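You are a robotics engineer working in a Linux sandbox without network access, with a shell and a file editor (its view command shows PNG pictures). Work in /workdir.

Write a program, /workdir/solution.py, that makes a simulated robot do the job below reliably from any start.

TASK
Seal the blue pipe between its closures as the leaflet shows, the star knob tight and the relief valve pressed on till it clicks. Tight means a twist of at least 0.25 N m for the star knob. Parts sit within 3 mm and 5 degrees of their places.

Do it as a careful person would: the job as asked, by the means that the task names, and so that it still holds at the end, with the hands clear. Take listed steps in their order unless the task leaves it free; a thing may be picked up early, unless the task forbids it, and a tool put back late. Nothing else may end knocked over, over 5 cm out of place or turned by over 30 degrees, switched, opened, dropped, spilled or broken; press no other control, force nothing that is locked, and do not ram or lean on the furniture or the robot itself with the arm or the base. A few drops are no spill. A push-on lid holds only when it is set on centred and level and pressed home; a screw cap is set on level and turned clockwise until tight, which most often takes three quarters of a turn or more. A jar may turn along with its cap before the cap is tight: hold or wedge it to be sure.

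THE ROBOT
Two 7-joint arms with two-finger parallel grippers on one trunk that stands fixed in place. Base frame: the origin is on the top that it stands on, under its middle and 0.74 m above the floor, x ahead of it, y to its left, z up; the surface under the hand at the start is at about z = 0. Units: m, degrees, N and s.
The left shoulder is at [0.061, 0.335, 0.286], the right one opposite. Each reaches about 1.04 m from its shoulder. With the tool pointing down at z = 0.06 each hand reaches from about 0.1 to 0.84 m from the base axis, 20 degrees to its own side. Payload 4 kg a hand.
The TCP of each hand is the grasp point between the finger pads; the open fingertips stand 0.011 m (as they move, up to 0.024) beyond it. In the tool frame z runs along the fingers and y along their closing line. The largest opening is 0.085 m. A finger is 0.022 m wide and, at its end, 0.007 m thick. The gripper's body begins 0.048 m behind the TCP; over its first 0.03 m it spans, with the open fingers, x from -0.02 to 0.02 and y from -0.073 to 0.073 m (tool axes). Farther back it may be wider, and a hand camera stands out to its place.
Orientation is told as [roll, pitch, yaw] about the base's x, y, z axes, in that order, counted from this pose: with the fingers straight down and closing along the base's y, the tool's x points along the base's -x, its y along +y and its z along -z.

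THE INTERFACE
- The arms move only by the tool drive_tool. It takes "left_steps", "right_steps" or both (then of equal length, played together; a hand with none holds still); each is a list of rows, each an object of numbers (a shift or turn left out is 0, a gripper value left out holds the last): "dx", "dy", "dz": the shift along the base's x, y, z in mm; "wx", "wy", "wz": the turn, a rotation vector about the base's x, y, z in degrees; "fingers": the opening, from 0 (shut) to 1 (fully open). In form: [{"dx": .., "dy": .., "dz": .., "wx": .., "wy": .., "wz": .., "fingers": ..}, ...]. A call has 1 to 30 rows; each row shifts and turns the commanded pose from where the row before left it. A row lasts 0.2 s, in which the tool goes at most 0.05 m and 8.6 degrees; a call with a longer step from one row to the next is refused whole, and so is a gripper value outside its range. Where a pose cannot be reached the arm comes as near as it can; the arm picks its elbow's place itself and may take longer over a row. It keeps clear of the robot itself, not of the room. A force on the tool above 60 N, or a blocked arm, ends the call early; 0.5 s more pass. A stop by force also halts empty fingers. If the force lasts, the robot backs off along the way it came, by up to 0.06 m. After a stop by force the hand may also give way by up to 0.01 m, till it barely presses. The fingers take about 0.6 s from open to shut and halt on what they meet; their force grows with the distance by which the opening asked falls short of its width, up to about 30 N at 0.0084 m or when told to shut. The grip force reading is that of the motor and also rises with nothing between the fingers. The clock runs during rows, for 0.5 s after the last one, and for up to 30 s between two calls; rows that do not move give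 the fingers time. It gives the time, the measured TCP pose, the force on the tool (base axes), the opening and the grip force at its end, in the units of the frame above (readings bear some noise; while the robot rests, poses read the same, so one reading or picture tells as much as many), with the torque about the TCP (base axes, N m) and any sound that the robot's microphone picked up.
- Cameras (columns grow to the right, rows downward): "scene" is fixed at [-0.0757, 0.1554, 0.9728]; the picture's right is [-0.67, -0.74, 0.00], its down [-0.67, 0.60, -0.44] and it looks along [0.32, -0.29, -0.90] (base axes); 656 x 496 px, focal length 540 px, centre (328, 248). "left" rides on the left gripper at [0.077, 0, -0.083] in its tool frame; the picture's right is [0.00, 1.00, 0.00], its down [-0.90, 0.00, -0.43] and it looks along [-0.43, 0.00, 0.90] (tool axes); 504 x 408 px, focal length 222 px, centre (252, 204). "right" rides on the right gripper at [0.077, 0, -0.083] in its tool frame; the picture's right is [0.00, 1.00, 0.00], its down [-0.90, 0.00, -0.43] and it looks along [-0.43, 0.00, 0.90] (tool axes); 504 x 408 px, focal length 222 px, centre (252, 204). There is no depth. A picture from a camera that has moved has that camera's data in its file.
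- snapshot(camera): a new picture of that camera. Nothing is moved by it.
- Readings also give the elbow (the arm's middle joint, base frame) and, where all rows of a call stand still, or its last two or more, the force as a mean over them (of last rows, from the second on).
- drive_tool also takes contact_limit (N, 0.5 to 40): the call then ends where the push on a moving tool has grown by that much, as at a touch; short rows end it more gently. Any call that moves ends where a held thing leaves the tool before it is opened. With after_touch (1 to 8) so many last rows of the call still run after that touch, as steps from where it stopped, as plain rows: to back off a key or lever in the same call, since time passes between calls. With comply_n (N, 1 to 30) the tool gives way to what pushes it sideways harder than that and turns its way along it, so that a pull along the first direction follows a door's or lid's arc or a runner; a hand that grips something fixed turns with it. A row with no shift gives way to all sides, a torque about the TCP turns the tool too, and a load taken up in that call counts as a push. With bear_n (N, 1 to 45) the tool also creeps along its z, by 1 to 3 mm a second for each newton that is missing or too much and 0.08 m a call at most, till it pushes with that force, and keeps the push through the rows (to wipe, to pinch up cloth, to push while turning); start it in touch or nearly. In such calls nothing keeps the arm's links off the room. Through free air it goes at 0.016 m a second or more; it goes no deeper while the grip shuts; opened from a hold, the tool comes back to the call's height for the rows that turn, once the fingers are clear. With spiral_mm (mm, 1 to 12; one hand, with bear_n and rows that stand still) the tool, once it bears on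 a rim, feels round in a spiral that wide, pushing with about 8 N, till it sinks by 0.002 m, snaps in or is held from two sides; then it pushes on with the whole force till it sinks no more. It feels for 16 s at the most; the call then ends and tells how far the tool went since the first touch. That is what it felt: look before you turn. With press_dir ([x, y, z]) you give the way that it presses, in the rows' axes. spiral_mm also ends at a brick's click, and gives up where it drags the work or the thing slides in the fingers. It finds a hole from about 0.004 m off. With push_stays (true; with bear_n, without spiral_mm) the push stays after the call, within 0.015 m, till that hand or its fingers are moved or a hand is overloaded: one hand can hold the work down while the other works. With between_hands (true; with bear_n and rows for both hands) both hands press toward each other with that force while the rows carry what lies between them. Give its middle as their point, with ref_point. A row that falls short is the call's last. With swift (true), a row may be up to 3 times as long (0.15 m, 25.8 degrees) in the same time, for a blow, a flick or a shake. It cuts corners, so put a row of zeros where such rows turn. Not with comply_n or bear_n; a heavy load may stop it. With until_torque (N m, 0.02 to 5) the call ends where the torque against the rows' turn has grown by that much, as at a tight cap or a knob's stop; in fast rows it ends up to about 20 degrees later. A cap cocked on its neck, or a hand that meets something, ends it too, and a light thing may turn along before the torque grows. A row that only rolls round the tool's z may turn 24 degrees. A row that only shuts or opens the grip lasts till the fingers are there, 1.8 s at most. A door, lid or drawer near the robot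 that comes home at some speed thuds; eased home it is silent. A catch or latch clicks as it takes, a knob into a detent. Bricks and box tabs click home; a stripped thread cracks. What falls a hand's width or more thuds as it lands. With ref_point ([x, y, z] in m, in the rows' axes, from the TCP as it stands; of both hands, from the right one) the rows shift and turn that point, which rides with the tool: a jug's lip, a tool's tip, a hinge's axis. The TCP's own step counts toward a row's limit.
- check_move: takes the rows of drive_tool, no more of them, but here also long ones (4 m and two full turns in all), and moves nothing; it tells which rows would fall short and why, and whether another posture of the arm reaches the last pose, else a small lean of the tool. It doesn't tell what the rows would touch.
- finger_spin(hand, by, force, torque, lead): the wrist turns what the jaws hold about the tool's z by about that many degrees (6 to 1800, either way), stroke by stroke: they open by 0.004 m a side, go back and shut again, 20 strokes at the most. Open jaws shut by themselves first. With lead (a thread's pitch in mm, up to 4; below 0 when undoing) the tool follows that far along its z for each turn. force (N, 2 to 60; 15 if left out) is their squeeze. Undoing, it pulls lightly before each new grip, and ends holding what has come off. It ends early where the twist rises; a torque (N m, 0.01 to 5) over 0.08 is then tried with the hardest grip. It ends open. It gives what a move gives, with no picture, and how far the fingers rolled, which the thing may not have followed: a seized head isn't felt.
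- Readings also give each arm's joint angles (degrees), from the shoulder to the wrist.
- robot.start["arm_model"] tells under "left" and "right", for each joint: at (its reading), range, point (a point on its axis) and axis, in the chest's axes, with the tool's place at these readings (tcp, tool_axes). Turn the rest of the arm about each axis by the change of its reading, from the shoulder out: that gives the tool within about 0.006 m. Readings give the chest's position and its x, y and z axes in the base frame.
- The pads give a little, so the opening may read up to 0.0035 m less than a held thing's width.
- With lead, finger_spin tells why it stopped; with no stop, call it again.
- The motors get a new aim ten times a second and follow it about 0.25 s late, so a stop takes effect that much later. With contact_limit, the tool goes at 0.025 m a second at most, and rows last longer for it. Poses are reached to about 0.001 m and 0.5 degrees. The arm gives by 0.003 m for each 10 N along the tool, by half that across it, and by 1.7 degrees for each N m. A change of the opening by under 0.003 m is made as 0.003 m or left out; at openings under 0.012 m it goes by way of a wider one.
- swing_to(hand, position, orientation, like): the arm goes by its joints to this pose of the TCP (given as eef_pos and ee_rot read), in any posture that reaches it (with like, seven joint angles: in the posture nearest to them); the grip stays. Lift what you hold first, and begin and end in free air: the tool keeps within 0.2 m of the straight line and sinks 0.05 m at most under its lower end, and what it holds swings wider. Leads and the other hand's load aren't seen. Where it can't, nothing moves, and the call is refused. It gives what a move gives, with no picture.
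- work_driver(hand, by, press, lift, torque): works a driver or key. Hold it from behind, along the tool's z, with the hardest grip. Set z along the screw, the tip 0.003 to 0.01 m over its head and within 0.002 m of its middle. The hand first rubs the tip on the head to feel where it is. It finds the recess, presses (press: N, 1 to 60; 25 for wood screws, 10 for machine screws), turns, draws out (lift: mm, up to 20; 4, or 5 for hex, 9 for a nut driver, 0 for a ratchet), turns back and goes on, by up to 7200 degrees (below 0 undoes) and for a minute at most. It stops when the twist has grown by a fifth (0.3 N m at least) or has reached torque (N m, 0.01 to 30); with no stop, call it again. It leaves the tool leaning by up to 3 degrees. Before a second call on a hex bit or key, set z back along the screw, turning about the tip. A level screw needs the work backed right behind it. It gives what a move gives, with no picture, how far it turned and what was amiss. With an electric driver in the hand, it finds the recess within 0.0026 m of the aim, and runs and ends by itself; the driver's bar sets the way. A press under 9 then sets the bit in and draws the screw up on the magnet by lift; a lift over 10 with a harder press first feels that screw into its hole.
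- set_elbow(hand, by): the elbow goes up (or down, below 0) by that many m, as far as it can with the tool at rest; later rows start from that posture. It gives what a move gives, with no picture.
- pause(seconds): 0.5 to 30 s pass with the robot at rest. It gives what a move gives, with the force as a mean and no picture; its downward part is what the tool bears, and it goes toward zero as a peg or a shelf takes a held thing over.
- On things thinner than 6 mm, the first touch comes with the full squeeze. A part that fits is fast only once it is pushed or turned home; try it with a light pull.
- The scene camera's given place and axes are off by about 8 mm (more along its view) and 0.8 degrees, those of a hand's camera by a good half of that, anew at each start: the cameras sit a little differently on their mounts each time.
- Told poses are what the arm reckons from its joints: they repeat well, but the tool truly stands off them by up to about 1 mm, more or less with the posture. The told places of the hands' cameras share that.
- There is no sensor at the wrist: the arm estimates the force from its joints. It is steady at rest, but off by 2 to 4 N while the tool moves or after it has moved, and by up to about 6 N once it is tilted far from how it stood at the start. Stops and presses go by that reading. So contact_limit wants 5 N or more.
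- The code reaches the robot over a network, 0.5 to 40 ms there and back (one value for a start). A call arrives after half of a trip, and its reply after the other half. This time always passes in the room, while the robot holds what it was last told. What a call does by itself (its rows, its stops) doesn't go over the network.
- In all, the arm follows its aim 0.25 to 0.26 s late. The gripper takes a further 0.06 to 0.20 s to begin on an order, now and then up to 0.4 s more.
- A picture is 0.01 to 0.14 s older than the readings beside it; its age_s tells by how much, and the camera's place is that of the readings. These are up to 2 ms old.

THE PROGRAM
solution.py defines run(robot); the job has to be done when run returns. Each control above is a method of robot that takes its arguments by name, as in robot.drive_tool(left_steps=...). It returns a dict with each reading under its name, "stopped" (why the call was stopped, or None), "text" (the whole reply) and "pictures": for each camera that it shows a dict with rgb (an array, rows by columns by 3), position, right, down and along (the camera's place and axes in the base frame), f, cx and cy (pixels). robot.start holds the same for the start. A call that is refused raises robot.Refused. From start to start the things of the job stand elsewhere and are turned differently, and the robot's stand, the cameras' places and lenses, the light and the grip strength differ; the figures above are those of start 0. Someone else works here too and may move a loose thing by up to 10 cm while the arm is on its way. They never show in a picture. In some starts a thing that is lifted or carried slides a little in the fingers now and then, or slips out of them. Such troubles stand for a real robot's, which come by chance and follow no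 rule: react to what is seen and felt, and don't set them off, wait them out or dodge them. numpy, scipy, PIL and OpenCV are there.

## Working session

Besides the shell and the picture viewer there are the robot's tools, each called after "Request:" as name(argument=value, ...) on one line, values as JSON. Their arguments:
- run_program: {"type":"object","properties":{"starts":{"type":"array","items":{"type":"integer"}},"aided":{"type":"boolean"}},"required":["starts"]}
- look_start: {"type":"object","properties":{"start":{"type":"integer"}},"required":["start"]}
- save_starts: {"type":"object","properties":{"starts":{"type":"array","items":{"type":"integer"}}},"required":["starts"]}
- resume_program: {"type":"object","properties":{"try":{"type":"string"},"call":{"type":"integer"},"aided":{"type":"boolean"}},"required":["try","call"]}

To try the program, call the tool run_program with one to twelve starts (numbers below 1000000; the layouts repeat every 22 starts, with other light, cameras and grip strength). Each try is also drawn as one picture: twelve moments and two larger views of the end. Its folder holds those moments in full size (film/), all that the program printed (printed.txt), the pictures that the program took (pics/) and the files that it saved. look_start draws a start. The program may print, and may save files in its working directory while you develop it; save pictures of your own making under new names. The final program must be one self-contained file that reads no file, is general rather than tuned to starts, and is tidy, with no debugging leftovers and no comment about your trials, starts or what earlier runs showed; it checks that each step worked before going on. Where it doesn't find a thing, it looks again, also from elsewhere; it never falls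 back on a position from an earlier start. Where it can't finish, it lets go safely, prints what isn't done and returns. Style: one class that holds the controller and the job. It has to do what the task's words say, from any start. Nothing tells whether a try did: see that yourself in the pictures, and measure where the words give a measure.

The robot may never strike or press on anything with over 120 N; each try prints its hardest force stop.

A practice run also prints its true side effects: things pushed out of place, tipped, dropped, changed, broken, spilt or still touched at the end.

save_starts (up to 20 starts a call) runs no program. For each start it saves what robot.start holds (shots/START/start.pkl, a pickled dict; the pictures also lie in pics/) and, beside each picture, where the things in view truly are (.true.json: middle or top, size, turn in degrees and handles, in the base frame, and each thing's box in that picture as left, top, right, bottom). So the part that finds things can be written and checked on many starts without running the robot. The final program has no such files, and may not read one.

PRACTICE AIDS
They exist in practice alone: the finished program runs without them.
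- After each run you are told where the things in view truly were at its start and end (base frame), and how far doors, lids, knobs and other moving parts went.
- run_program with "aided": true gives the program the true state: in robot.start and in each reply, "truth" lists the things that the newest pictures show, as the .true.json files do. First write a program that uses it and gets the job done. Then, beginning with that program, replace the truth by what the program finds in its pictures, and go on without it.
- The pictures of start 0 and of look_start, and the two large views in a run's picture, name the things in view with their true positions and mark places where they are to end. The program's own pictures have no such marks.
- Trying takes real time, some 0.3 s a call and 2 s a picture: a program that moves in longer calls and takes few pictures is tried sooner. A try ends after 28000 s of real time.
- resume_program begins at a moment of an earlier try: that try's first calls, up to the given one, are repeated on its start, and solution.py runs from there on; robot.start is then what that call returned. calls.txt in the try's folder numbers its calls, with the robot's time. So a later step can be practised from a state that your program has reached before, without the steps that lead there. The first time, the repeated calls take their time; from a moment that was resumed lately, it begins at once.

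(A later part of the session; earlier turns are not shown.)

```bash
cd /workdir; cat src/d_move.py
```

```text
    # Clearance

    def fixtures(self):
        """What rises above the loose things. Until the leaflet is found, only the arms' first room counts as free."""
        if not self.leaflet:
            return [lambda points: -self.first_room(points), lambda points: points[..., 2] - 0.23]
        leaflet, inward = wedge(self.leaflet, LEAFLET_FACES), (self.wall.turn @ turned([-4, 4]))[:, :, 1]
        return [lambda points: leaflet(points) - self.leaflet.error,
                lambda points: ((self.wall.centre - points) @ inward.T).min(-1) - 0.01]

    def surroundings(self, thing=None):
        """What the hand may meet low over the bench, apart from the thing that it goes for, and with which balls."""
        obstacles = [(lambda points: points[..., 2], WITHOUT_PADS)]
        for other in self.loose:
            if other is not thing:
                kind = other.kind
                length = kind.length + 0.05 * (kind is PEG)
                obstacles.append((drum(other.centre, other.turn[:, 2], kind.radius + other.error, length), WITH_PADS))
        if self.wall:
            obstacles.append((wedge(self.wall, SHELVED_FACES), WITHOUT_PADS))
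        if self.plate:
            obstacles.append((wedge(self.plate, PLATE_FACES), WITH_PADS if thing else WITHOUT_PADS))
            obstacles += [(drum(self.on_post(post, 0), UP, post.radius, 2 * post.top), WITHOUT_PADS)
                          for post in (ROD, NIPPLE)]
            obstacles += [(drum(self.place(step).centre, UP, step.kind.radius, step.kind.length), WITHOUT_PADS)
                          for step in self.seated]
        return obstacles

    def gaps(self, hand, joints, width, obstacles, both_arms=True):
        """For each row of joint angles, the least gap to each obstacle, each fixture and each part of the robot.

        Without both arms, the other one counts only as far as it cannot make way.
        """
        centres, radii = self.balls(hand, joints, width)
        gaps = [distance(centres[:, which]) - radii[which] for distance, which in obstacles]
        gaps += [distance(centres) - radii for distance in self.fixtures()]
        gaps += [from_segment(centres, start, end) - radii - radius - 0.007 for start, end, radius in TRUNK]
        gaps += [from_segment(centres[:, 9:], arm.shoulder * FLAT, arm.shoulder) - radii[9:] - 0.059
                 for arm in self.arms.values()]
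        gaps.append(from_segment(centres[:, 13:], self.arms[hand].shoulder, centres[:, :1]) - radii[13:] - 0.055)
        other = self.body_of(OTHER[hand]) if both_arms else (self.arms[OTHER[hand]].shoulder + [0.06 * UP], 0.06)
        gaps.append(self.apart(centres, radii, *other) - 0.025)
        return np.stack([gap.min(1) for gap in gaps], 1)

    def body_of(self, hand):
        centres, radii = self.balls(hand, self.joints(hand)[None], self.width(hand))
        return centres[0], radii

    @staticmethod
    def apart(centres, radii, others, sizes):
        squares = (centres ** 2).sum(-1)[..., None] + (others ** 2).sum(-1) - 2 * centres @ others.T
        return (np.sqrt(np.maximum(squares, 0)) - sizes).min(-1) - radii

    def airway(self, hand, joints):
        """The gaps for an arm that has to stay above everything loose."""
        clutter = (lambda points: points[..., 2] - CLUTTER, slice(7, None))
        return self.gaps(hand, joints, self.width(hand), [clutter])

    # Moving

    def call(self, control, **arguments):
        """Runs a control and tells whether it was stopped. A part that has left the hand is a setback."""
        self.state = getattr(self.robot, control)(**arguments)
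        held = self.held
        if held and (self.width(held.hand) < held.width - 0.008 or self.grip_force(held.hand) < 0.25 * held.force):
            self.held, self.search_around = None, self.position(held.hand)
            self.fallen.append(held.kind)
            raise Setback("the %s slipped out of the hand" % held.kind.name)
        return bool(self.state["stopped"])

    def drive(self, hand, position, rotation=None, stride=0.03, **options):
        """Moves the tool on a straight line, and tells whether it was stopped."""
        shift, turn = position - self.position(hand), np.zeros(3)
        if rotation is not None:
            turn = Rotation.from_matrix(rotation @ self.rotation(hand).T).as_rotvec(degrees=True)
        count = min(30, int(max(np.linalg.norm(shift) / stride, np.linalg.norm(turn) / 6)) + 1)
        row = dict(zip(("dx", "dy", "dz", "wx", "wy", "wz"), (np.append(1000 * shift, turn) / count).tolist()))
        return self.call("drive_tool", **{hand + "_steps": [row] * count}, **options)

    def settle(self, hand, position, rotation):
        """Corrects the tool's pose until it is within a millimetre."""
        for _ in range(3):
            twist = Rotation.from_matrix(rotation @ self.rotation(hand).T).magnitude()
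            if np.linalg.norm(position - self.position(hand)) + 0.05 * twist < 0.001:
                return
            if self.drive(hand, position, rotation):
                raise Setback(self.state["stopped"])
        if np.linalg.norm(position - self.position(hand)) > 0.003:
            raise Setback("the %s hand does not get to its place" % hand)

    def grip(self, hand, width):
        self.call("drive_tool", **{hand + "_steps": [{"fingers": min(width / FULL_OPENING, 1.0)}]})

    def check_way(self, hand, position, width, obstacles):
        """Makes sure that the arm can shift the tool straight to this place."""
        path, room = self.track(self.arms[hand], self.joints(hand)[None], position - self.position(hand))
        if room[0] < 0.01 or self.gaps(hand, path[0, 1:], width, obstacles).min() < 0:
            raise Setback("something is in the way of the %s hand" % hand)

    def rise(self, hand):
        """Lifts the hand and its load straight up until they are above everything loose."""
        centres, radii = self.body_of(hand)
        lack = CRUISE - (centres[14:, 2] - radii[14:]).min()
        if lack > 0.004:
            self.drive(hand, self.position(hand) + lack * UP, stride=0.02)

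    def route(self, hand, goal):
        """Joint angles to go through on the way to the goal, from two random trees that grow toward each other.

        A gap may be as narrow as at one of the ends; a gap to the room has to widen on the way from there.
        """
        arm, start = self.arms[hand], self.joints(hand)
        ends = np.array([start, goal])
        at_ends = self.airway(hand, ends)
        growth = 0.04 * (np.arange(at_ends.shape[1]) <= len(self.fixtures()))

        def free_share(one, other):
            shares = np.linspace(0, 1, int(np.abs(other - one) @ LEVERS / 0.02) + 2)
            joints = one + shares[:, None] * (other - one)
            away = np.abs(joints[:, None] - ends) @ LEVERS
            needed = np.minimum(0.025, (at_ends - 0.004 + growth * away[..., None]).min(1))
            blocked = np.any(self.airway(hand, joints) < needed, 1)
            return shares[max(blocked.argmax() - 2, 0)] if blocked.any() else 1.0

        def grow(tree, target):
            parent = min(tree, key=lambda path: np.abs(path[-1] - target) @ LEVERS)
            share = free_share(parent[-1], target)
            if share > 0:
                tree.append(parent + [parent[-1] + share * (target - parent[-1])])
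            return share

        if free_share(start, goal) == 1:
            return [start, goal]
        trees = [[start]], [[goal]]
        for attempt in range(400):
            spread = np.array([0.7, 0.4, 0.5, 0.5, 0.5, 0.5, 0.8]) * min(0.4 + attempt / 60, 1.6)
            target = start + self.random.random() * (goal - start) + spread * self.random.normal(size=7)
            target = np.clip(target, arm.low + 0.1, arm.high - 0.1)
            target[3] = max(target[3], 0.5)
            if grow(trees[attempt % 2], target) and grow(trees[1 - attempt % 2], trees[attempt % 2][-1][-1]) == 1:
                break
        else:
            raise Setback("there is no free way for the %s arm" % hand)
        path = trees[0][-1] + trees[1][-1][-2::-1]
        for _ in range(30):
            i, j = sorted(self.random.choice(len(path) - 1, 2, replace=False))
            cut = [path[k] + self.random.random() * (path[k + 1] - path[k]) for k in (i, j)]
            if free_share(*cut) == 1:
                path = path[:i + 1] + cut + path[j + 1:]
        kept = [0]
        while kept[-1] < len(path) - 1:
            kept.append(next(k for k in range(len(path) - 1, kept[-1], -1)
                             if k == kept[-1] + 1 or free_share(path[kept[-1]], path[k]) == 1))
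        return [path[k] for k in kept]

    def swing(self, hand, start, goal):
        """Goes from one posture to the next, in pieces short enough for the arm to accept."""
        tcp, tool = self.forward(self.arms[hand], np.linspace(start, goal, 9))[:2]
        span, sag = np.abs(goal - start).max(), tcp[[0, -1], 2].min() - tcp[:, 2].min()
        if span < 1.6 and sag < 0.02 and from_segment(tcp, tcp[0], tcp[-1]).max() < 0.08:
            angles = Rotation.from_matrix(tool[-1] @ FINGERS_DOWN).as_euler("xyz", degrees=True)
            try:
                if self.call("swing_to", hand=hand, position=tcp[-1].tolist(), orientation=angles.tolist(),
                             like=np.degrees(goal).tolist()):
                    raise Setback(self.state["stopped"])
                return
            except self.robot.Refused as refusal:
                if span < 0.3:
                    raise Setback(str(refusal)) from refusal
        self.swing(hand, start, (start + goal) / 2)
        self.swing(hand, (start + goal) / 2, goal)

    def travel(self, hand, goal):
        self.rise(hand)
        path = self.route(hand, goal)
        for start, end in zip(path, path[1:]):
            self.swing(hand, start, end)

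    def make_way(self, hand, centres, radii):
        """Takes an arm away from these balls, if it is near them."""
        def gap(joints):
            return self.apart(*self.balls(hand, joints, self.width(hand)), centres, radii).min(1)

        now = self.joints(hand)
        if gap(now[None])[0] > 0.08:
            return
        grid = np.meshgrid(np.arange(-150, 151, 15), [-15, 0, 20], [25, 45, 70, 95])
        turn, lean, bend = (np.radians(angles).ravel() for angles in grid)
        joints = np.stack([turn, lean, 0 * turn, bend, 0 * turn, np.minimum(np.pi - lean - bend, 1.7),
                           np.full(len(turn), np.clip(now[6], -2.8, 2.8))], 1)
        gaps = self.airway(hand, joints)
        joints = joints[(gaps[:, :-1].min(1) > 0.025) & (gaps[:, -1] > min(self.airway(hand, now[None])[0, -1], 0.025))]
        if len(joints):
            self.travel(hand, joints[(np.abs(joints - now) @ LEVERS - 20 * np.minimum(gap(joints), 0.14)).argmin()])

    def clear_way(self, hand, joints, width, sight=()):
        """Takes the other arm away from these postures and from points that the camera has to see through."""
        centres, radii = self.balls(hand, joints, width)
        self.make_way(OTHER[hand], np.vstack([*centres, *sight]), np.append(np.tile(radii, len(joints)),
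                                                                            np.zeros(len(sight))))

    # Searching

    def look_at(self, target, distance):
        """Looks at a spot with whichever hand gets there most easily, from a place not used before."""
        yaws, tilts = np.meshgrid(np.arange(0, 360, 20) + 20 * self.random.random(), (-15, 0, 15, 30, 45))
        rotations, options = pointing(yaws.ravel(), tilts.ravel()), []
        for hand, mount in self.mounts.items():
            eyes = target - distance * rotations @ mount.axes[2]
            joints, index = self.postures(self.arms[hand], eyes - rotations @ mount.origin, rotations)
            if len(joints):
                eyes, gaps = eyes[index], self.airway(hand, joints)
                centres, radii = self.balls(hand, joints, self.width(hand))
                hidden = (from_segment(centres[:, :14], eyes[:, None], target) - radii[:14]).min(1) < 0.03
                costs = np.abs(joints - self.joints(hand)) @ LEVERS + (gaps[:, -1] < 0.02) + 2 * hidden
                costs += 3 * bool(self.held and self.held.hand == hand) + 4 * (1 - unit(eyes - target)[:, 2])
                for earlier in self.viewpoints[-6:]:
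                    costs += 2 * np.exp(-((eyes - earlier) ** 2).sum(1) / (0.3 * distance) ** 2)
                options += [Bag(cost=costs[i], hand=hand, joints=joints[i], eye=eyes[i])
                            for i in np.flatnonzero(gaps[:, :-1].min(1) > 0.025)]
        if not options:
            return self.look("scene")
        best = min(options, key=lambda option: option.cost)
        self.viewpoints.append(best.eye)
        self.clear_way(best.hand, best.joints[None], self.width(best.hand), np.linspace(best.eye, target, 6))
        self.travel(best.hand, best.joints)
        return self.look(best.hand)

    def survey(self, kinds):
        """Looks about until the leaflet, the plate and the parts of these kinds have all been seen from near."""
        spots = block(np.arange(-800, 801, 50), np.arange(-900, 901, 50), 0)
        unseen = np.exp(-((spots - self.search_around * FLAT) ** 2).sum(1) / 0.35 ** 2) + 0.01
        for attempt in range(18):
            things = [self.leaflet, self.plate]
            for kind in kinds:
                things += (self.believed(kind) + [None] * kind.count)[:self.missing(kind)]
            vague = [thing for thing in things if thing and thing.error > (0.02 if thing is self.leaflet else 0.004)]
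            if vague and attempt < 14:
                aim = vague[attempt % len(vague)]
                self.look_at(aim.centre, 0.5 if aim is self.leaflet else 0.4)
                self.loose = [thing for thing in self.loose if thing is not aim]
                if self.plate is aim and attempt > 2:
                    self.plate = None
            elif all(things):
                return
            else:
                likely = unseen * [self.on_bench(spot) for spot in spots]
                near = np.linalg.norm(spots[:, None] - spots, axis=2) < 0.17
                target = spots[(near @ likely).argmax()]
                view = self.look_at(target, 0.45)
                away = np.linalg.norm(spots - target, axis=1)
                unseen *= np.where(visible(view, spots) & (away < 0.3), 0.1, np.where(away < 0.17, 0.5, 1))
                self.look("scene")
```

```bash
cd /workdir; sed -n 1,260p src/e_job.py
```

```text
    # Planning grips

    def on_post(self, post, height):
        return self.plate.centre + self.plate.turn @ (post.x, 0, height)

    def place(self, step):
        """Where the step's part belongs."""
        return Bag(centre=self.on_post(step.post, step.foot + step.kind.length / 2), turn=step.turn)

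    def approaches(self, hand, positions, rotations, height, width, obstacles):
        """The ways for a hand to come straight down by this height to one of the poses, with what each costs.

        After failures, chance has a say in the costs, so that another way is tried.
        """
        arm = self.arms[hand]
        joints, index = self.postures(arm, positions, rotations)
        if not len(joints):
            return []
        paths, room = self.track(arm, joints, height * UP)
        gaps = self.gaps(hand, paths.reshape(-1, 7), width, obstacles, False).reshape(*paths.shape[:2], -1).min(1)
        costs = np.exp(-gaps.clip(0) / 0.012).sum(1) + 2 * np.exp(-room / 0.15)
        costs += 0.5 * self.failures * self.random.random(len(costs))
        return [Bag(cost=costs[i], path=paths[i], rotation=rotations[index[i]])
                for i in np.flatnonzero((room > 0.05) & (gaps.min(1) > 0.003))]

    def deliveries(self, step, hold, goal, obstacles):
        """The ways to bring a part, so held, down to the goal."""
        rotation, yaws = righted(hold, goal, FINGERS_DOWN), np.arange(0, 360, 15)
        if lies(goal.turn):
            yaws = [heading(goal.turn[:, 2]) - heading(rotation @ hold.turn[:, 2])]
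        rotations, height = turned(yaws) @ rotation, CRUISE + step.kind.length / 2 - goal.centre[2]
        return self.approaches(hold.hand, goal.centre - rotations @ hold.centre, rotations, height,
                               step.width + 0.012, obstacles)

    def plan(self, step, thing, goal, slants):
        """The best way to take the thing so that the same hand can bring it to the goal (if any), or None.

        A camera that looks right along the part cannot tell its height, so such holds cost more.
        """
        top, best = thing.turn @ step.turn[2], None
        sides = [1] if not step.kind.alike else [-1, 1] if lies(thing.turn) else [np.sign(top[2])]
        at_thing, at_goal = self.surroundings(thing), self.surroundings()
        for hand, slant, side in product(HANDS, slants, sides):
            rotations = stances(thing, side * top, slant)
            if not len(rotations):
                continue
            hold = hold_for(step, hand, slant, lies(thing.turn))
            off_axis = np.linalg.norm(np.cross(self.mounts[hand].origin - hold.centre, hold.turn[:, 2]))
            picks = self.approaches(hand, thing.centre - rotations @ hold.centre, rotations, CRUISE,
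                                    step.width + 0.018, at_thing)
            for pick, drop in product(picks, self.deliveries(step, hold, goal, at_goal) if picks and goal else picks):
                way = np.abs(pick.path[-1] - self.joints(hand)) + np.abs(pick.path[-1] - drop.path[-1])
                tilt = max(angle_between(end.rotation[:, 2], -UP) for end in (pick, drop))
                cost = pick.cost + drop.cost + tilt / 45 + 0.2 * way @ LEVERS + 2 * np.exp(-(off_axis / 0.02) ** 2)
                if not best or cost < best.cost:
                    best = Bag(cost=cost, thing=thing, top=side * top, hold=hold, pick=pick, drop=drop)
        return best

    # Taking a part

    def take(self, step, plan):
        """Comes down on the part in stages, measuring it anew at each, and lifts it."""
        hand, thing, rotation, top = plan.hold.hand, plan.thing, plan.pick.rotation, plan.top
        opening = step.width + 0.018
        self.clear_way(hand, np.vstack([plan.pick.path[[0, -1]], plan.drop.path[[0, -1]]]), FULL_OPENING)
        self.grip(hand, FULL_OPENING)
        self.travel(hand, plan.pick.path[-1])
        for height in (0.14, 0.06, 0.0, 0.0):
            view = self.look(hand)
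            thing = self.follow(thing)
            if lies(thing.turn):
                axis = thing.turn[:, 2] * np.sign(thing.turn[:, 2] @ top)
                rotation, top = turned(heading(axis) - heading(top)) @ rotation, axis
            elif step.kind is KNOB and height > 0.1:
                rotation = turned((heading(thing.turn[:, 0]) - heading(rotation[:, 1]) + 18) % 36 - 18) @ rotation
            position = thing.centre - rotation @ plan.hold.centre
            self.check_way(hand, position, opening, self.surroundings(thing))
            if height < 0.1 and self.width(hand) > opening + 0.004:
                self.grip(hand, opening)
            if height == 0 and thing.view is not view:
                raise Setback("the %s is not to be seen" % step.kind.name)
            if self.position(hand)[2] > position[2] + height + 0.01:
                if self.drive(hand, position + height * UP, rotation, **({} if height else {"contact_limit": 12})):
                    raise Setback(self.state["stopped"])
        self.settle(hand, position, rotation)
        self.close_on(step, plan.hold, thing.centre)
        self.loose.remove(thing)
        self.rise(hand)
        self.look(hand)

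    def close_on(self, step, hold, centre):
        """Shuts the hand on the part whose middle is at this place."""
        hand = hold.hand
        self.grip(hand, step.squeeze)
        if not -0.009 < self.width(hand) - step.width < 0.004:
            self.grip(hand, step.width + 0.018)
            raise Setback("the grip on the %s failed" % step.kind.name)
        self.hold = hold
        self.held = Bag(centre=(centre - self.position(hand)) @ self.rotation(hand) * (1, 0, 1), turn=hold.turn,
                        hand=hand, kind=step.kind, step=step, width=self.width(hand), force=self.grip_force(hand),
                        setbacks=0)

    def follow(self, thing):
        """The newest sighting of a thing that is expected to rest as before."""
        for other in self.loose:
            if same_rest(other, thing) and np.linalg.norm(other.centre - thing.centre) < 0.025:
                return other
        self.search_around = thing.centre
        raise Setback("the %s is not where it was" % thing.kind.name)

    def notice_held(self, view):
        """Measures how the part has slid down or swivelled between the pads. Only a clear change is believed."""
        held, kind = self.held, self.held.kind
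        tcp, tool = self.position(held.hand), self.rotation(held.hand)
        narrowed = min((self.width(held.hand) + 0.0003) / held.step.width, 1) if kind is SEAL else 1
        squeezed = held.turn.T @ np.diag([1, narrowed, 1]) @ held.turn
        pivot = UP * np.clip((0.015 * UP - held.centre) @ held.turn[:, 2], -kind.length / 2, kind.length / 2)
        bodies = [body(shape.colour, *(piece @ squeezed - pivot for piece in shape.pieces), kind=shape.kind)
                  for shape in kind.bodies]
        start, frame, tries = tcp + tool @ (held.centre + held.turn @ pivot), turned(heading(tool[:, 1]) - 90), []
        wariness = 2 if kind is VALVE else 1  # Its shiny foot fades from the picture at grazing angles.
        for slip, spin in product(SLIPS, kind.spins):
            found = fit(view, bodies, start - slip.drop * UP, tool @ turned(0, slip.swivel) @ held.turn @ turned(spin),
                        [*slip.spread, 0.3 * (kind is KNOB)], frame, slip.reaches)
            found.credit = found.quality - wariness * slip.doubt - 30 * max(found.centre[2] - start[2], 0)
            tries.append(found)
        found = max(tries, key=lambda found: found.credit)
        centre, turn = (found.centre - found.turn @ pivot - tcp) @ tool, tool.T @ found.turn
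        view.held, view.tries, view.hold = found, tries, Bag(centre=centre, turn=turn, old=Bag(**vars(held)))
        swung = max(kind.length / 2, kind.radius) * (turn - held.turn)[:, 2]
        moved = np.linalg.norm(centre - held.centre + [swung, -swung], axis=1).max()
        if found.credit > 0.35 and moved > wariness * 0.002:
            held.centre, held.turn = centre, turn
        cover(view, [tcp + tool @ held.centre + 1.1 * kind.corners @ (tool @ held.turn).T], 0)

    # Putting a part in its place

    def carry(self, step, goal):
        """Brings the held part above the goal."""
        hand = self.held.hand
        ways = self.deliveries(step, self.held, goal, self.surroundings())
        if not ways:
            raise Setback("the %s hand cannot put the %s down there" % (hand, step.kind.name))
        for way in ways:
            way.cost += 0.2 * np.abs(way.path[-1] - self.joints(hand)) @ LEVERS
            way.cost += self.airway(hand, way.path[[0, -1]])[:, -1].min() < 0.055
        way = min(ways, key=lambda way: way.cost)
        self.clear_way(hand, way.path[[0, -1]], FULL_OPENING)
        self.travel(hand, way.path[-1])

    def pose_for(self, step, height, aside=0):
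        """The tool's pose that holds the part upright around its post, with its foot at this height."""
        hold = self.held or self.hold
        rotation = righted(hold, step, self.rotation(hold.hand))
        return self.on_post(step.post, height + step.kind.length / 2) + aside - rotation @ hold.centre, rotation

    def foot_height(self):
        held = self.held
        return (self.position(held.hand) + self.rotation(held.hand) @ held.centre)[2] - held.kind.length / 2

    def guided(self, step):
        """Whether the held part is a snug one that is already on its post."""
        return not step.play and self.foot_height() < step.post.top

    def align(self, step, aside=0):
        """Centres the held part on its post by a new picture, unless the post already guides it."""
        hand = self.held.hand
        self.look(hand)
        position, rotation = self.pose_for(step, self.foot_height(), aside)
        if np.linalg.norm(position - self.position(hand)) > 0.03 or self.plate.error > 0.008:
            raise Setback("the base plate is not where it was")
        if not self.guided(step):
            self.settle(hand, position, rotation)

    def lower(self, step, height, force, aside=0):
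        """Lowers the held part until its foot is at this height, and tells whether it met something first."""
        hand = self.held.hand
        position, rotation = self.pose_for(step, height, aside)
        if self.guided(step):
            position, rotation = self.position(hand) + (height - self.foot_height()) * UP, None
        return self.drive(hand, position, rotation, stride=0.005, contact_limit=force)

    def insert(self, step):
        """Lowers the held part over its post until it rests, feeling around where it catches."""
        hand, entry = self.held.hand, max(step.post.top + 0.008, step.rest + 0.02)
        self.align(step)
        self.check_way(hand, self.pose_for(step, step.foot)[0], step.width + 0.012, self.surroundings())
        if self.foot_height() > entry:
            self.lower(step, entry, 8)
        for aside in [0, *0.0017 * AROUND]:
            self.align(step, aside)
            if self.foot_height() > step.rest + 0.04:
                if not self.lower(step, step.rest + 0.025, 8, aside):
                    self.align(step, aside)
            if self.foot_height() < step.rest + 0.04:
                self.lower(step, step.rest - 0.012, step.force, aside)
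            if self.foot_height() < step.rest + 0.004:
                return
            self.drive(hand, self.position(hand) + 0.012 * UP, stride=0.005)
        raise Setback("the %s does not go into its place" % step.name)

    def release(self, step):
        self.held = None
        self.grip(self.hold.hand, step.width + 0.012)

    def inspect(self, step, play=0.0):
        """Where a picture shows the part on its post. A part that is not there is a setback."""
        view, place = self.look(self.hold.hand), self.place(step)
        lean = 0.02 + 0.5 * play / step.kind.length
        spread = [0.0007 + play / 3] * 2 + [0.005, lean, lean, 0.3 * (step.kind is KNOB)]
        tries = [fit(view, step.kind.bodies, place.centre + lift * UP + aside, place.turn @ turned(spin), spread)
                 for lift, aside, spin in product((0, 0.008, 0.016), 0.7 * play * AROUND[:7 if play else 1],
                                                  step.kind.spins)]
        found = max(tries, key=lambda found: found.quality - 3 * np.linalg.norm(found.centre - place.centre))
        found.foot = found.centre[2] - step.kind.length / 2
        view.seat = found
        if found.quality < 0.3:
            self.seated.remove(step)
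            raise Setback("the %s is not on its post" % step.name)
        return found

    def reach_for(self, step):
        """Brings the open hand down around a part that sits on its post, and tells where its middle is."""
        hand, opening, rotation = self.hold.hand, step.width + 0.018, self.pose_for(step, step.rest)[1]
        self.grip(hand, opening)
        for height in (0.03, 0.0):
            centre = self.inspect(step, step.play).centre
            position = centre - rotation @ self.hold.centre + height * UP
            self.check_way(hand, position, opening, self.surroundings())
            if self.drive(hand, position, rotation, stride=0.005, contact_limit=8):
                raise Setback("the hand does not get to the %s" % step.name)
        self.settle(hand, position, rotation)
        return centre

    def take_back(self, step):
        """Grips a part again that does not sit right on its post, and lifts it a little."""
        self.close_on(step, self.hold, self.reach_for(step))
        self.seated.remove(step)
        self.drive(self.hold.hand, self.position(self.hold.hand) + 0.015 * UP, stride=0.005)

    def seat(self, step):
        """Puts the held part on its post and sees whether it rests there, even if it slipped on the way down."""
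        for _ in range(4):
            astray = False
            try:
                self.insert(step)
            except Setback as setback:
                if self.held:
                    raise
                print("Setback:", setback)
                astray = step.play > 0
            self.release(step)
            self.seated.append(step)
            if not astray and self.inspect(step).foot < step.rest + 0.0045:
                return
            self.take_back(step)
        raise Setback("the %s does not sit right" % step.name)

    def tighten(self, step):
```

```bash
cd /workdir; sed -n 261,500p src/e_job.py; cat dev/z_debug.py dev/mk.sh dev/show.sh dev/mt.py
```

```text
        """Turns the knob down until the twist has risen twice running. One that binds too early is taken off again."""
        hand, rises = self.hold.hand, 0
        position, rotation = self.pose_for(step, step.rest)
        if np.linalg.norm(position - self.position(hand)) > 0.0025 or angle_between(self.rotation(hand)[:, 2], -UP) > 2:
            self.reach_for(step)
        for _ in range(8):
            self.call("finger_spin", hand=hand, by=720, lead=1.25, torque=TIGHTENING_TORQUE)
            rises = rises + 1 if "twist" in (self.state["stopped"] or "") else 0
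            if rises == 2:
                break
        if self.inspect(step).foot > step.foot + 0.004:
            self.call("finger_spin", hand=hand, by=-1800, lead=-1.25)
            self.take_back(step)
            raise Setback("the star knob does not run down its thread")
        if rises < 2:
            raise Setback("the star knob does not get tight")

    def press_on(self, step):
        """Presses on the valve's cap with the shut fingers, harder and harder until it clicks."""
        hand, rotation = self.hold.hand, self.rotation(self.hold.hand)
        lean = np.clip(-rotation[2, 0] / 0.2, -1, 1)
        tip = rotation @ (0.007 * lean, 0, fingertip(0) - 0.001)
        home = self.on_post(step.post, step.foot + step.kind.length) - tip
        self.drive(hand, self.position(hand) * FLAT + (home[2] + 0.035) * UP)
        self.grip(hand, 0)
        self.check_way(hand, home, 0, self.surroundings())
        for force in (22, 30, 40):
            self.settle(hand, home + 0.016 * UP, rotation)
            self.drive(hand, home - 0.001 * force * UP, rotation, stride=0.004, contact_limit=force)
            clicked = any(sound in self.state["text"] for sound in ("snap", "click"))
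            if clicked:
                break
        self.settle(hand, home + 0.03 * UP, rotation)
        self.grip(hand, FULL_OPENING)
        if self.inspect(step).foot > step.foot + (0.0045 if clicked else 0.002):
            raise Setback("the relief valve does not go home")

    # Putting a part aside

    def free_spots(self):
        """Spots between the arms' feet and the leaflet that have room around them, those near the plate first."""
        front = self.leaflet.centre + block((-210, 210), 0, 0) @ self.leaflet.turn.T
        corners = np.vstack([front] + [arm.shoulder * FLAT for arm in self.arms.values()])
        spots = self.random.dirichlet([0.6] * 4, 300) @ corners
        distances = [distance for distance, _ in self.surroundings()[1:]] + self.fixtures()
        room = np.min([distance(spots) for distance in distances], 0)
        costs = np.linalg.norm(spots - self.plate.centre, axis=1) - 2 * np.minimum(room, 0.1)
        chosen = []
        for spot in spots[np.argsort(costs)][room[np.argsort(costs)] > 0.06]:
            if all(np.linalg.norm(spot - other) > 0.07 for other in chosen):
                chosen.append(spot)
        return chosen

    def put_down(self, step, goal):
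        """Stands or lays the held part on the bench."""
        hand = self.held.hand
        self.carry(step, goal)
        self.look(hand)
        rotation = righted(self.held, goal, self.rotation(hand))
        position = goal.centre - rotation @ self.held.centre
        self.check_way(hand, position, step.width + 0.012, self.surroundings())
        self.settle(hand, position + 0.025 * UP, rotation)
        self.drive(hand, position - 0.001 * UP, rotation, stride=0.005, contact_limit=6)
        self.release(step)
        self.loose.append(Bag(kind=step.kind, centre=goal.centre, turn=goal.turn, error=0.003, credit=0.5, lead=0.15))
        self.look(hand)
        self.rise(hand)

    def relay(self, step, things):
        """Moves a part that no hand can take straight to its place to a spot and a heading from which one can."""
        for spot, thing in product(self.free_spots()[:12], things):
            lying, options = lies(thing.turn) and step.kind.slender, []
            for turn in turned(np.arange(0, 360, 30), 90) if lying else [step.turn]:
                goal = on_spot(step.kind, spot, turn)
                onward = self.plan(step, goal, self.place(step), step.slants)
                plan = onward and self.plan(step, thing, goal, LYING_SLANTS if lying else SLANTS)
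                options += [(plan.cost + 2 * onward.cost, plan, goal)] if plan else []
            if options:
                _, plan, goal = min(options, key=lambda option: option[0])
                self.take(step, plan)
                self.put_down(step, goal)
                return
        raise Setback("no hand can take the %s" % step.name)

    def put_aside(self):
        """Gets rid of the held part without dropping it."""
        step, hand = self.held.step, self.held.hand
        turns = [step.turn, *turned(np.arange(0, 360, 60), 90)][:7 if step.kind.slender else 1]
        for turn, spot in product(turns, self.free_spots()):
            goal = on_spot(step.kind, spot, turn)
            if self.deliveries(step, self.held, goal, self.surroundings()):
                self.put_down(step, goal)
                return
        self.drive(hand, self.position(hand) - self.foot_height() * UP, contact_limit=6)
        self.release(step)
        self.rise(hand)

    # Turning a part over

    def meeting(self, offset, facing):
        """Postures over a free spot for the hand with the part, and for the other hand a little way off.

        The offset and the facing tell the first hand's pose in the other one's tool frame once both have the part.
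        """
        giver, taker, count = self.held.hand, OTHER[self.held.hand], 12000
        spots = self.random.choice(self.free_spots(), count) + self.random.uniform(0.28, 0.5, (count, 1)) * UP
        rotations = Rotation.random(count, self.random).as_matrix()
        giving, index = self.postures(self.arms[giver], spots + rotations @ offset, rotations @ facing)
        free = self.airway(giver, giving)[:, :-1].min(1) > 0.025
        taking, pair = self.postures(self.arms[taker], spots[index[free]], rotations[index[free]])
        giving, index = giving[free][pair], index[free][pair]
        paths, room = self.track(self.arms[taker], taking, -STANDOFF * rotations[index, :, 2])
        taking = paths[:, -1]
        free = np.flatnonzero((self.airway(taker, taking)[:, :-1].min(1) > 0.025) & (room > 0.1))
        costs = (np.abs(giving - self.joints(giver)) + np.abs(taking - self.joints(taker))) @ LEVERS
        for i in free[np.argsort((costs + 5 * spots[index, 2] - 2 * room)[free])]:
            centres, radii = self.balls(giver, giving[[i]], self.width(giver))
            if self.apart(*self.balls(taker, taking[[i]], self.width(taker)), centres[0], radii).min() > 0.025:
                return giving[i], taking[i]
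        raise Setback("the hands have no room to meet")

    def hand_over(self, step):
        """Passes the held part to the other hand, which takes it from the opposite side and crosswise."""
        held, giver, taker = self.held, self.held.hand, OTHER[self.held.hand]
        hold = hold_for(step, taker, 0)
        facing = hold.turn @ turned(-heading(held.turn[1])) @ held.turn.T
        offset = hold.centre + 0.001 * UP - facing @ held.centre
        self.grip(taker, step.width + 0.018)
        giving, taking = self.meeting(offset, facing)
        self.clear_way(giver, giving[None], FULL_OPENING)
        self.travel(giver, giving)
        self.travel(taker, taking)
        rotation = self.rotation(giver) @ facing.T
        position = self.position(giver) - rotation @ offset
        try:
            self.settle(taker, position - 0.03 * rotation[:, 2], rotation)
            if self.drive(taker, position, rotation, stride=0.005, contact_limit=8):
                raise Setback(self.state["stopped"])
            self.settle(taker, position, rotation)
            self.close_on(step, hold, position + rotation @ (offset + facing @ held.centre))
            self.grip(giver, held.step.width + 0.018)
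        finally:
            self.drive(taker, position - STANDOFF * rotation[:, 2], rotation, stride=0.01)

    def turn_over(self, step, things):
        """Takes a part that rests upside down and stands it on the bench the right way up."""
        plans = [self.plan(inverted(step), thing, None, SLANTS) for thing in things]
        if not any(plans):
            raise Setback("no hand can take the %s" % step.name)
        self.take(inverted(step), min(filter(None, plans), key=lambda plan: plan.cost))
        self.hand_over(step)
        self.put_aside()

    # The job

    def fetch(self, step):
        """Finds the step's part and takes it, by way of another spot if need be."""
        self.survey([step.kind])
        things = self.believed(step.kind)
        if not (things and self.plate and self.leaflet):
            raise Setback("the %s, the base plate or the leaflet is not to be found" % step.name)
        handy = [thing for thing in things if step.kind.alike or thing.turn[2] @ step.turn[2] > -0.5]
        plans = [self.plan(step, thing, self.place(step), step.slants) for thing in handy]
        if any(plans):
            self.take(step, min(filter(None, plans), key=lambda plan: plan.cost))
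        elif handy:
            self.relay(step, handy)
        else:
            self.turn_over(step, things)

    def assemble(self, step):
        """Does whatever is left to do of a step."""
        for _ in range(3):
            if not self.held and step not in self.seated:
                self.fetch(step)
        if self.held:
            self.survey([])
            if not self.plate:
                raise Setback("the base plate is not to be found")
            self.carry(step, self.place(step))
            self.seat(step)
        if step not in self.seated:
            raise Setback("no hand can take the %s to its place" % step.name)
        if step.kind is KNOB:
            self.tighten(step)
        if step.kind is VALVE:
            self.press_on(step)
        self.rise(self.hold.hand)

    def recover(self, giving_up=False):
        """Frees the empty hands and lifts both. A part that has twice given trouble is put down to be taken anew."""
        for hand in HANDS:
            if self.width(hand) < 0.055 and not (self.held and self.held.hand == hand):
                self.grip(hand, 0.058)
            self.rise(hand)
        self.look("scene")
        if self.held:
            self.held.setbacks += 1
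            if giving_up or self.held.setbacks > 1:
                self.put_aside()

    def attempt(self, action, *arguments):
        """Tells whether the action got through."""
        try:
            action(*arguments)
        except (Setback, self.robot.Refused) as setback:
            print("Setback:", setback)
            return False
        return True

    def run(self):
        for camera in ("scene", *HANDS):
            self.look(camera, self.robot.start["pictures"][camera])
        for hand in HANDS:
            self.attempt(self.rise, hand)
        self.attempt(self.survey, [step.kind for step in STEPS])
        left = list(STEPS)
        while left and self.failures < 8:
            if self.attempt(self.assemble, left[0]):
                left, self.failures = left[1:], 0
            else:
                self.failures += 1
                self.attempt(self.recover)
        if left:
            self.attempt(self.recover, True)
            print("Not done:", ", ".join(step.name for step in left))
        else:
            self.attempt(self.make_way, self.hold.hand, self.on_post(ROD, ROD.top)[None], 0.05)
            print("The pipe is sealed, the star knob is tight and the relief valve is on.")


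def run(robot):
    PipeTestJob(robot).run()


# ---- debug
import time as _time
np.set_printoptions(precision=1, suppress=True, linewidth=200)
_NAMES={'seal':'pipe seal','filler core':'filler core','pipe':'test pipe','top closure':'top closure','star knob':'star knob','relief valve':'relief valve'}
import pickle as _pickle
_LOG=[]
def _wrap(name, after=None, before=None):
    old=getattr(PipeTestJob,name)
    def new(s,*a,**k):
        if before: before(s,*a,**k)
        try: r=old(s,*a,**k)
        except Setback:
            if name=='call': after(s,None,*a,**k)
            raise
        if after: after(s,r,*a,**k)
        return r
    setattr(PipeTestJob,name,new)
def _call(s,r,control,**k):
    st=s.state; hand=k.get('hand') or ('left' if 'left_steps' in k else 'right')
    snd=[l for l in st['text'].split('\n') if not any(l.startswith(x) for x in('left_','right_','chest','time_s','left joints','right joints'))]
    rows=k.get(hand+'_steps'); what=control if not rows else 'drive %dx%s %s'%(len(rows),{a:round(b,2) for a,b in rows[0].items() if abs(b)>.005 or a=='fingers'},{a:b for a,b in k.items() if 'steps' not in a} or '')
    dev=' dev%.0f'%np.abs(np.array(k['like'])-st[hand+'_joint angles']).max() if 'like' in k else ''
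    print('   %6.1f %s %s%s ->'%(st['time_s'],hand[0],what,dev),1000*s.position(hand),st[hand+'_ee_rot'],'F',st[hand+'_contact_force'],'w',round(1000*s.width(hand),1),st[hand+'_grip_force'],snd or '')
_wrap('call',_call)
_n=[0]; _V=[0]
def _err(c,name):
    T=[x for x in _LOG[-1]['truth'] or [] if x['name']==name]
    if not T: return ''
    x=min(T,key=lambda x:np.linalg.norm(c-x['centre'])); return ' e%s'%(1000*(c-x['centre']))+(' T%d'%x['tilt'] if x.get('tilt',0)%180 else '')
def _look(s,camera,picture=None):
    truth=s.robot.start.get('truth')
    if picture is None:
        r=s.robot.snapshot(camera=camera); picture=r['pictures'][camera]; truth=r.get('truth'); _n[0]+=1
    import copy
    _LOG.append(dict(cam=camera,n=_n[0],state={k:v for k,v in s.state.items() if k not in('pictures','truth','arm_model')},pic={k:v for k,v in picture.items() if k!='rgb'},truth=truth,
        held=s.held and dict(kind=s.held.kind.name,hand=s.held.hand,centre=s.held.centre,turn=s.held.turn,tc=s.held.centre,tt=s.held.turn),seated=len(s.seated),plate=s.plate and (s.plate.centre,s.plate.turn)))
    t=_time.process_time(); v=_old_look(s,camera,picture); out=[]
    if camera in HANDS: _LOG[-1]['mount']=(s.mounts[camera].origin,s.mounts[camera].axes)
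    err=_err
    if v.plate: out.append('plate q%.2f s%.2f u%.1f %s yaw%.1f%s'%(v.plate.quality,v.plate.shown,1000*v.plate.error,1000*v.plate.centre[:2],heading(v.plate.turn[:,0]),err(v.plate.centre+.0935*UP,'bottom closure')))
    else: out.append('noplate %s'%[(round(float(g.quality),2),round(g.shown,2)) for g in v.guesses])
    if s.held and s.held.hand==camera:
        h=s.held; out.append('HELD q%s s%.2f d%s r%s%s'%([round(float(x),2) for x in np.reshape([x.quality for x in v.tries],(7,-1)).max(1)],v.held.shown,1000*(v.hold.centre-v.hold.old.centre),np.degrees(np.cross(v.hold.old.turn[:,2],v.hold.turn[:,2])),err(s.position(camera)+s.rotation(camera)@v.hold.centre,_NAMES[h.kind.name]))+(' ADOPT' if h.centre is v.hold.centre else '')+' now'+err(s.position(camera)+s.rotation(camera)@h.centre,_NAMES[h.kind.name]))
    print('   LOOK %d %s %.1fs'%(_n[0],camera,_time.process_time()-t),' | '.join(out))
    if not s.held: print('        ',' | '.join('%s%s%s p%d q%.2f l%.2f u%.1f%s'%('*' if getattr(x,'view',0) is v else '',x.kind.name.split()[-1],(1000*x.centre[:2]).round(),angle_between(x.turn[:,2],UP),x.credit,x.lead,1000*x.error,err(x.centre,_NAMES.get(x.kind.name)) if getattr(x,'view',0) is v else '') for x in s.loose))
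    _V[0]=v
    return v
_old_look=PipeTestJob.look; PipeTestJob.look=_look
def _plan(s,r,step,thing,goal,*a):
    if not hasattr(thing,'error') or not r and goal and goal.turn is not step.turn: return
    print('  PLAN',step.name,1000*thing.centre,'none' if not r else '%s cost %.2f pick %.2f drop %.2f tilt %.0f slant %.0f'%(r.hold.hand,r.cost,r.pick.cost,r.drop.cost,angle_between(r.pick.rotation[:,2],-UP),angle_between(r.drop.rotation[:,2],-UP)),r and np.degrees(r.pick.path[0]))
_wrap('plan',_plan)
_wrap('assemble',before=lambda s,step:print('STEP',step.name,s.state['time_s']))
_wrap('lower',lambda s,r,step,*a:print('      foot %.1f (rest %.1f)'%(1000*s.foot_height(),1000*step.rest)))
_wrap('settle',lambda s,r,hand,*a:print('      joints',np.degrees(s.joints(hand))))
_wrap('inspect',lambda s,r,step,*a:print('      SEAT %s foot %.1f (rest %.1f, home %.1f) q%.2f s%.2f'%(step.name,1000*r.foot,1000*step.rest,1000*step.foot,r.quality,r.shown),1000*(r.centre-s.place(step).centre)[:2],'tilt %.0f'%angle_between(r.turn[:,2],step.turn[:,2]),_err(r.centre,_NAMES[step.kind.name])))
_run=run
def run(robot):
    try: _run(robot)
    finally: _pickle.dump(dict(log=_LOG,start={k:v for k,v in robot.start.items() if k!='pictures'}),open('log.pkl','wb'))
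#!/bin/bash
cd /workdir; cat src/[a-e]_*.py > solution.py
[ "$1" = final ] || cat dev/z_debug.py >> solution.py
python3 -c "import ast;ast.parse(open('/workdir/solution.py').read())" && awk 'length>120{print FILENAME": "FNR" too long"}' src/*.py
#!/bin/bash
# show.sh run from-time to-time [width]
r=$(ls -d /workdir/runs/*${1}* | tail -1); echo $r
grep -v '^         [* ]*[a-z]\|joints \[' $r/printed.txt | sed "s/'//g; s/stopped in row \([0-9]*\) ([a-z ]*): the force on the tool changed by as much as was asked; the commanded pose now lies on the row.*got/TOUCH \1/; s/  */ /g" | awk -v a="${2:-0}" -v b="${3:-1e9}" '$1+0>0{t=$1+0} t>=a&&t<=b' | cut -c1-${4:-230}
import sys,glob
from mont import mont
# mt.py run:look,look ...
fs=[]
for a in sys.argv[2:]:
    r,l=a.split(':'); run=glob.glob('/workdir/runs/*'+r)[-1]
    f=[x for x in sorted(glob.glob(run+'/pics/*.png')) if '/000_' not in x]
    fs+=[f[int(n)-1] for n in l.split(',')]
mont(fs,'/workdir/pics/t.png',min(len(fs),3),float(sys.argv[1]))
```

```bash
cd /workdir; dev/mk.sh; cp -r src /tmp/src_022; ls runs | tail -20
```

```text
017_start8
018_start8
019_start1
019_start2
019_start3
019_start8
020_start11
020_start13
020_start3
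020_start4
020_start5
020_start9
021_start13
021_start15
021_start19
021_start20
021_start4
021_start5
021_start6
021_start9
```

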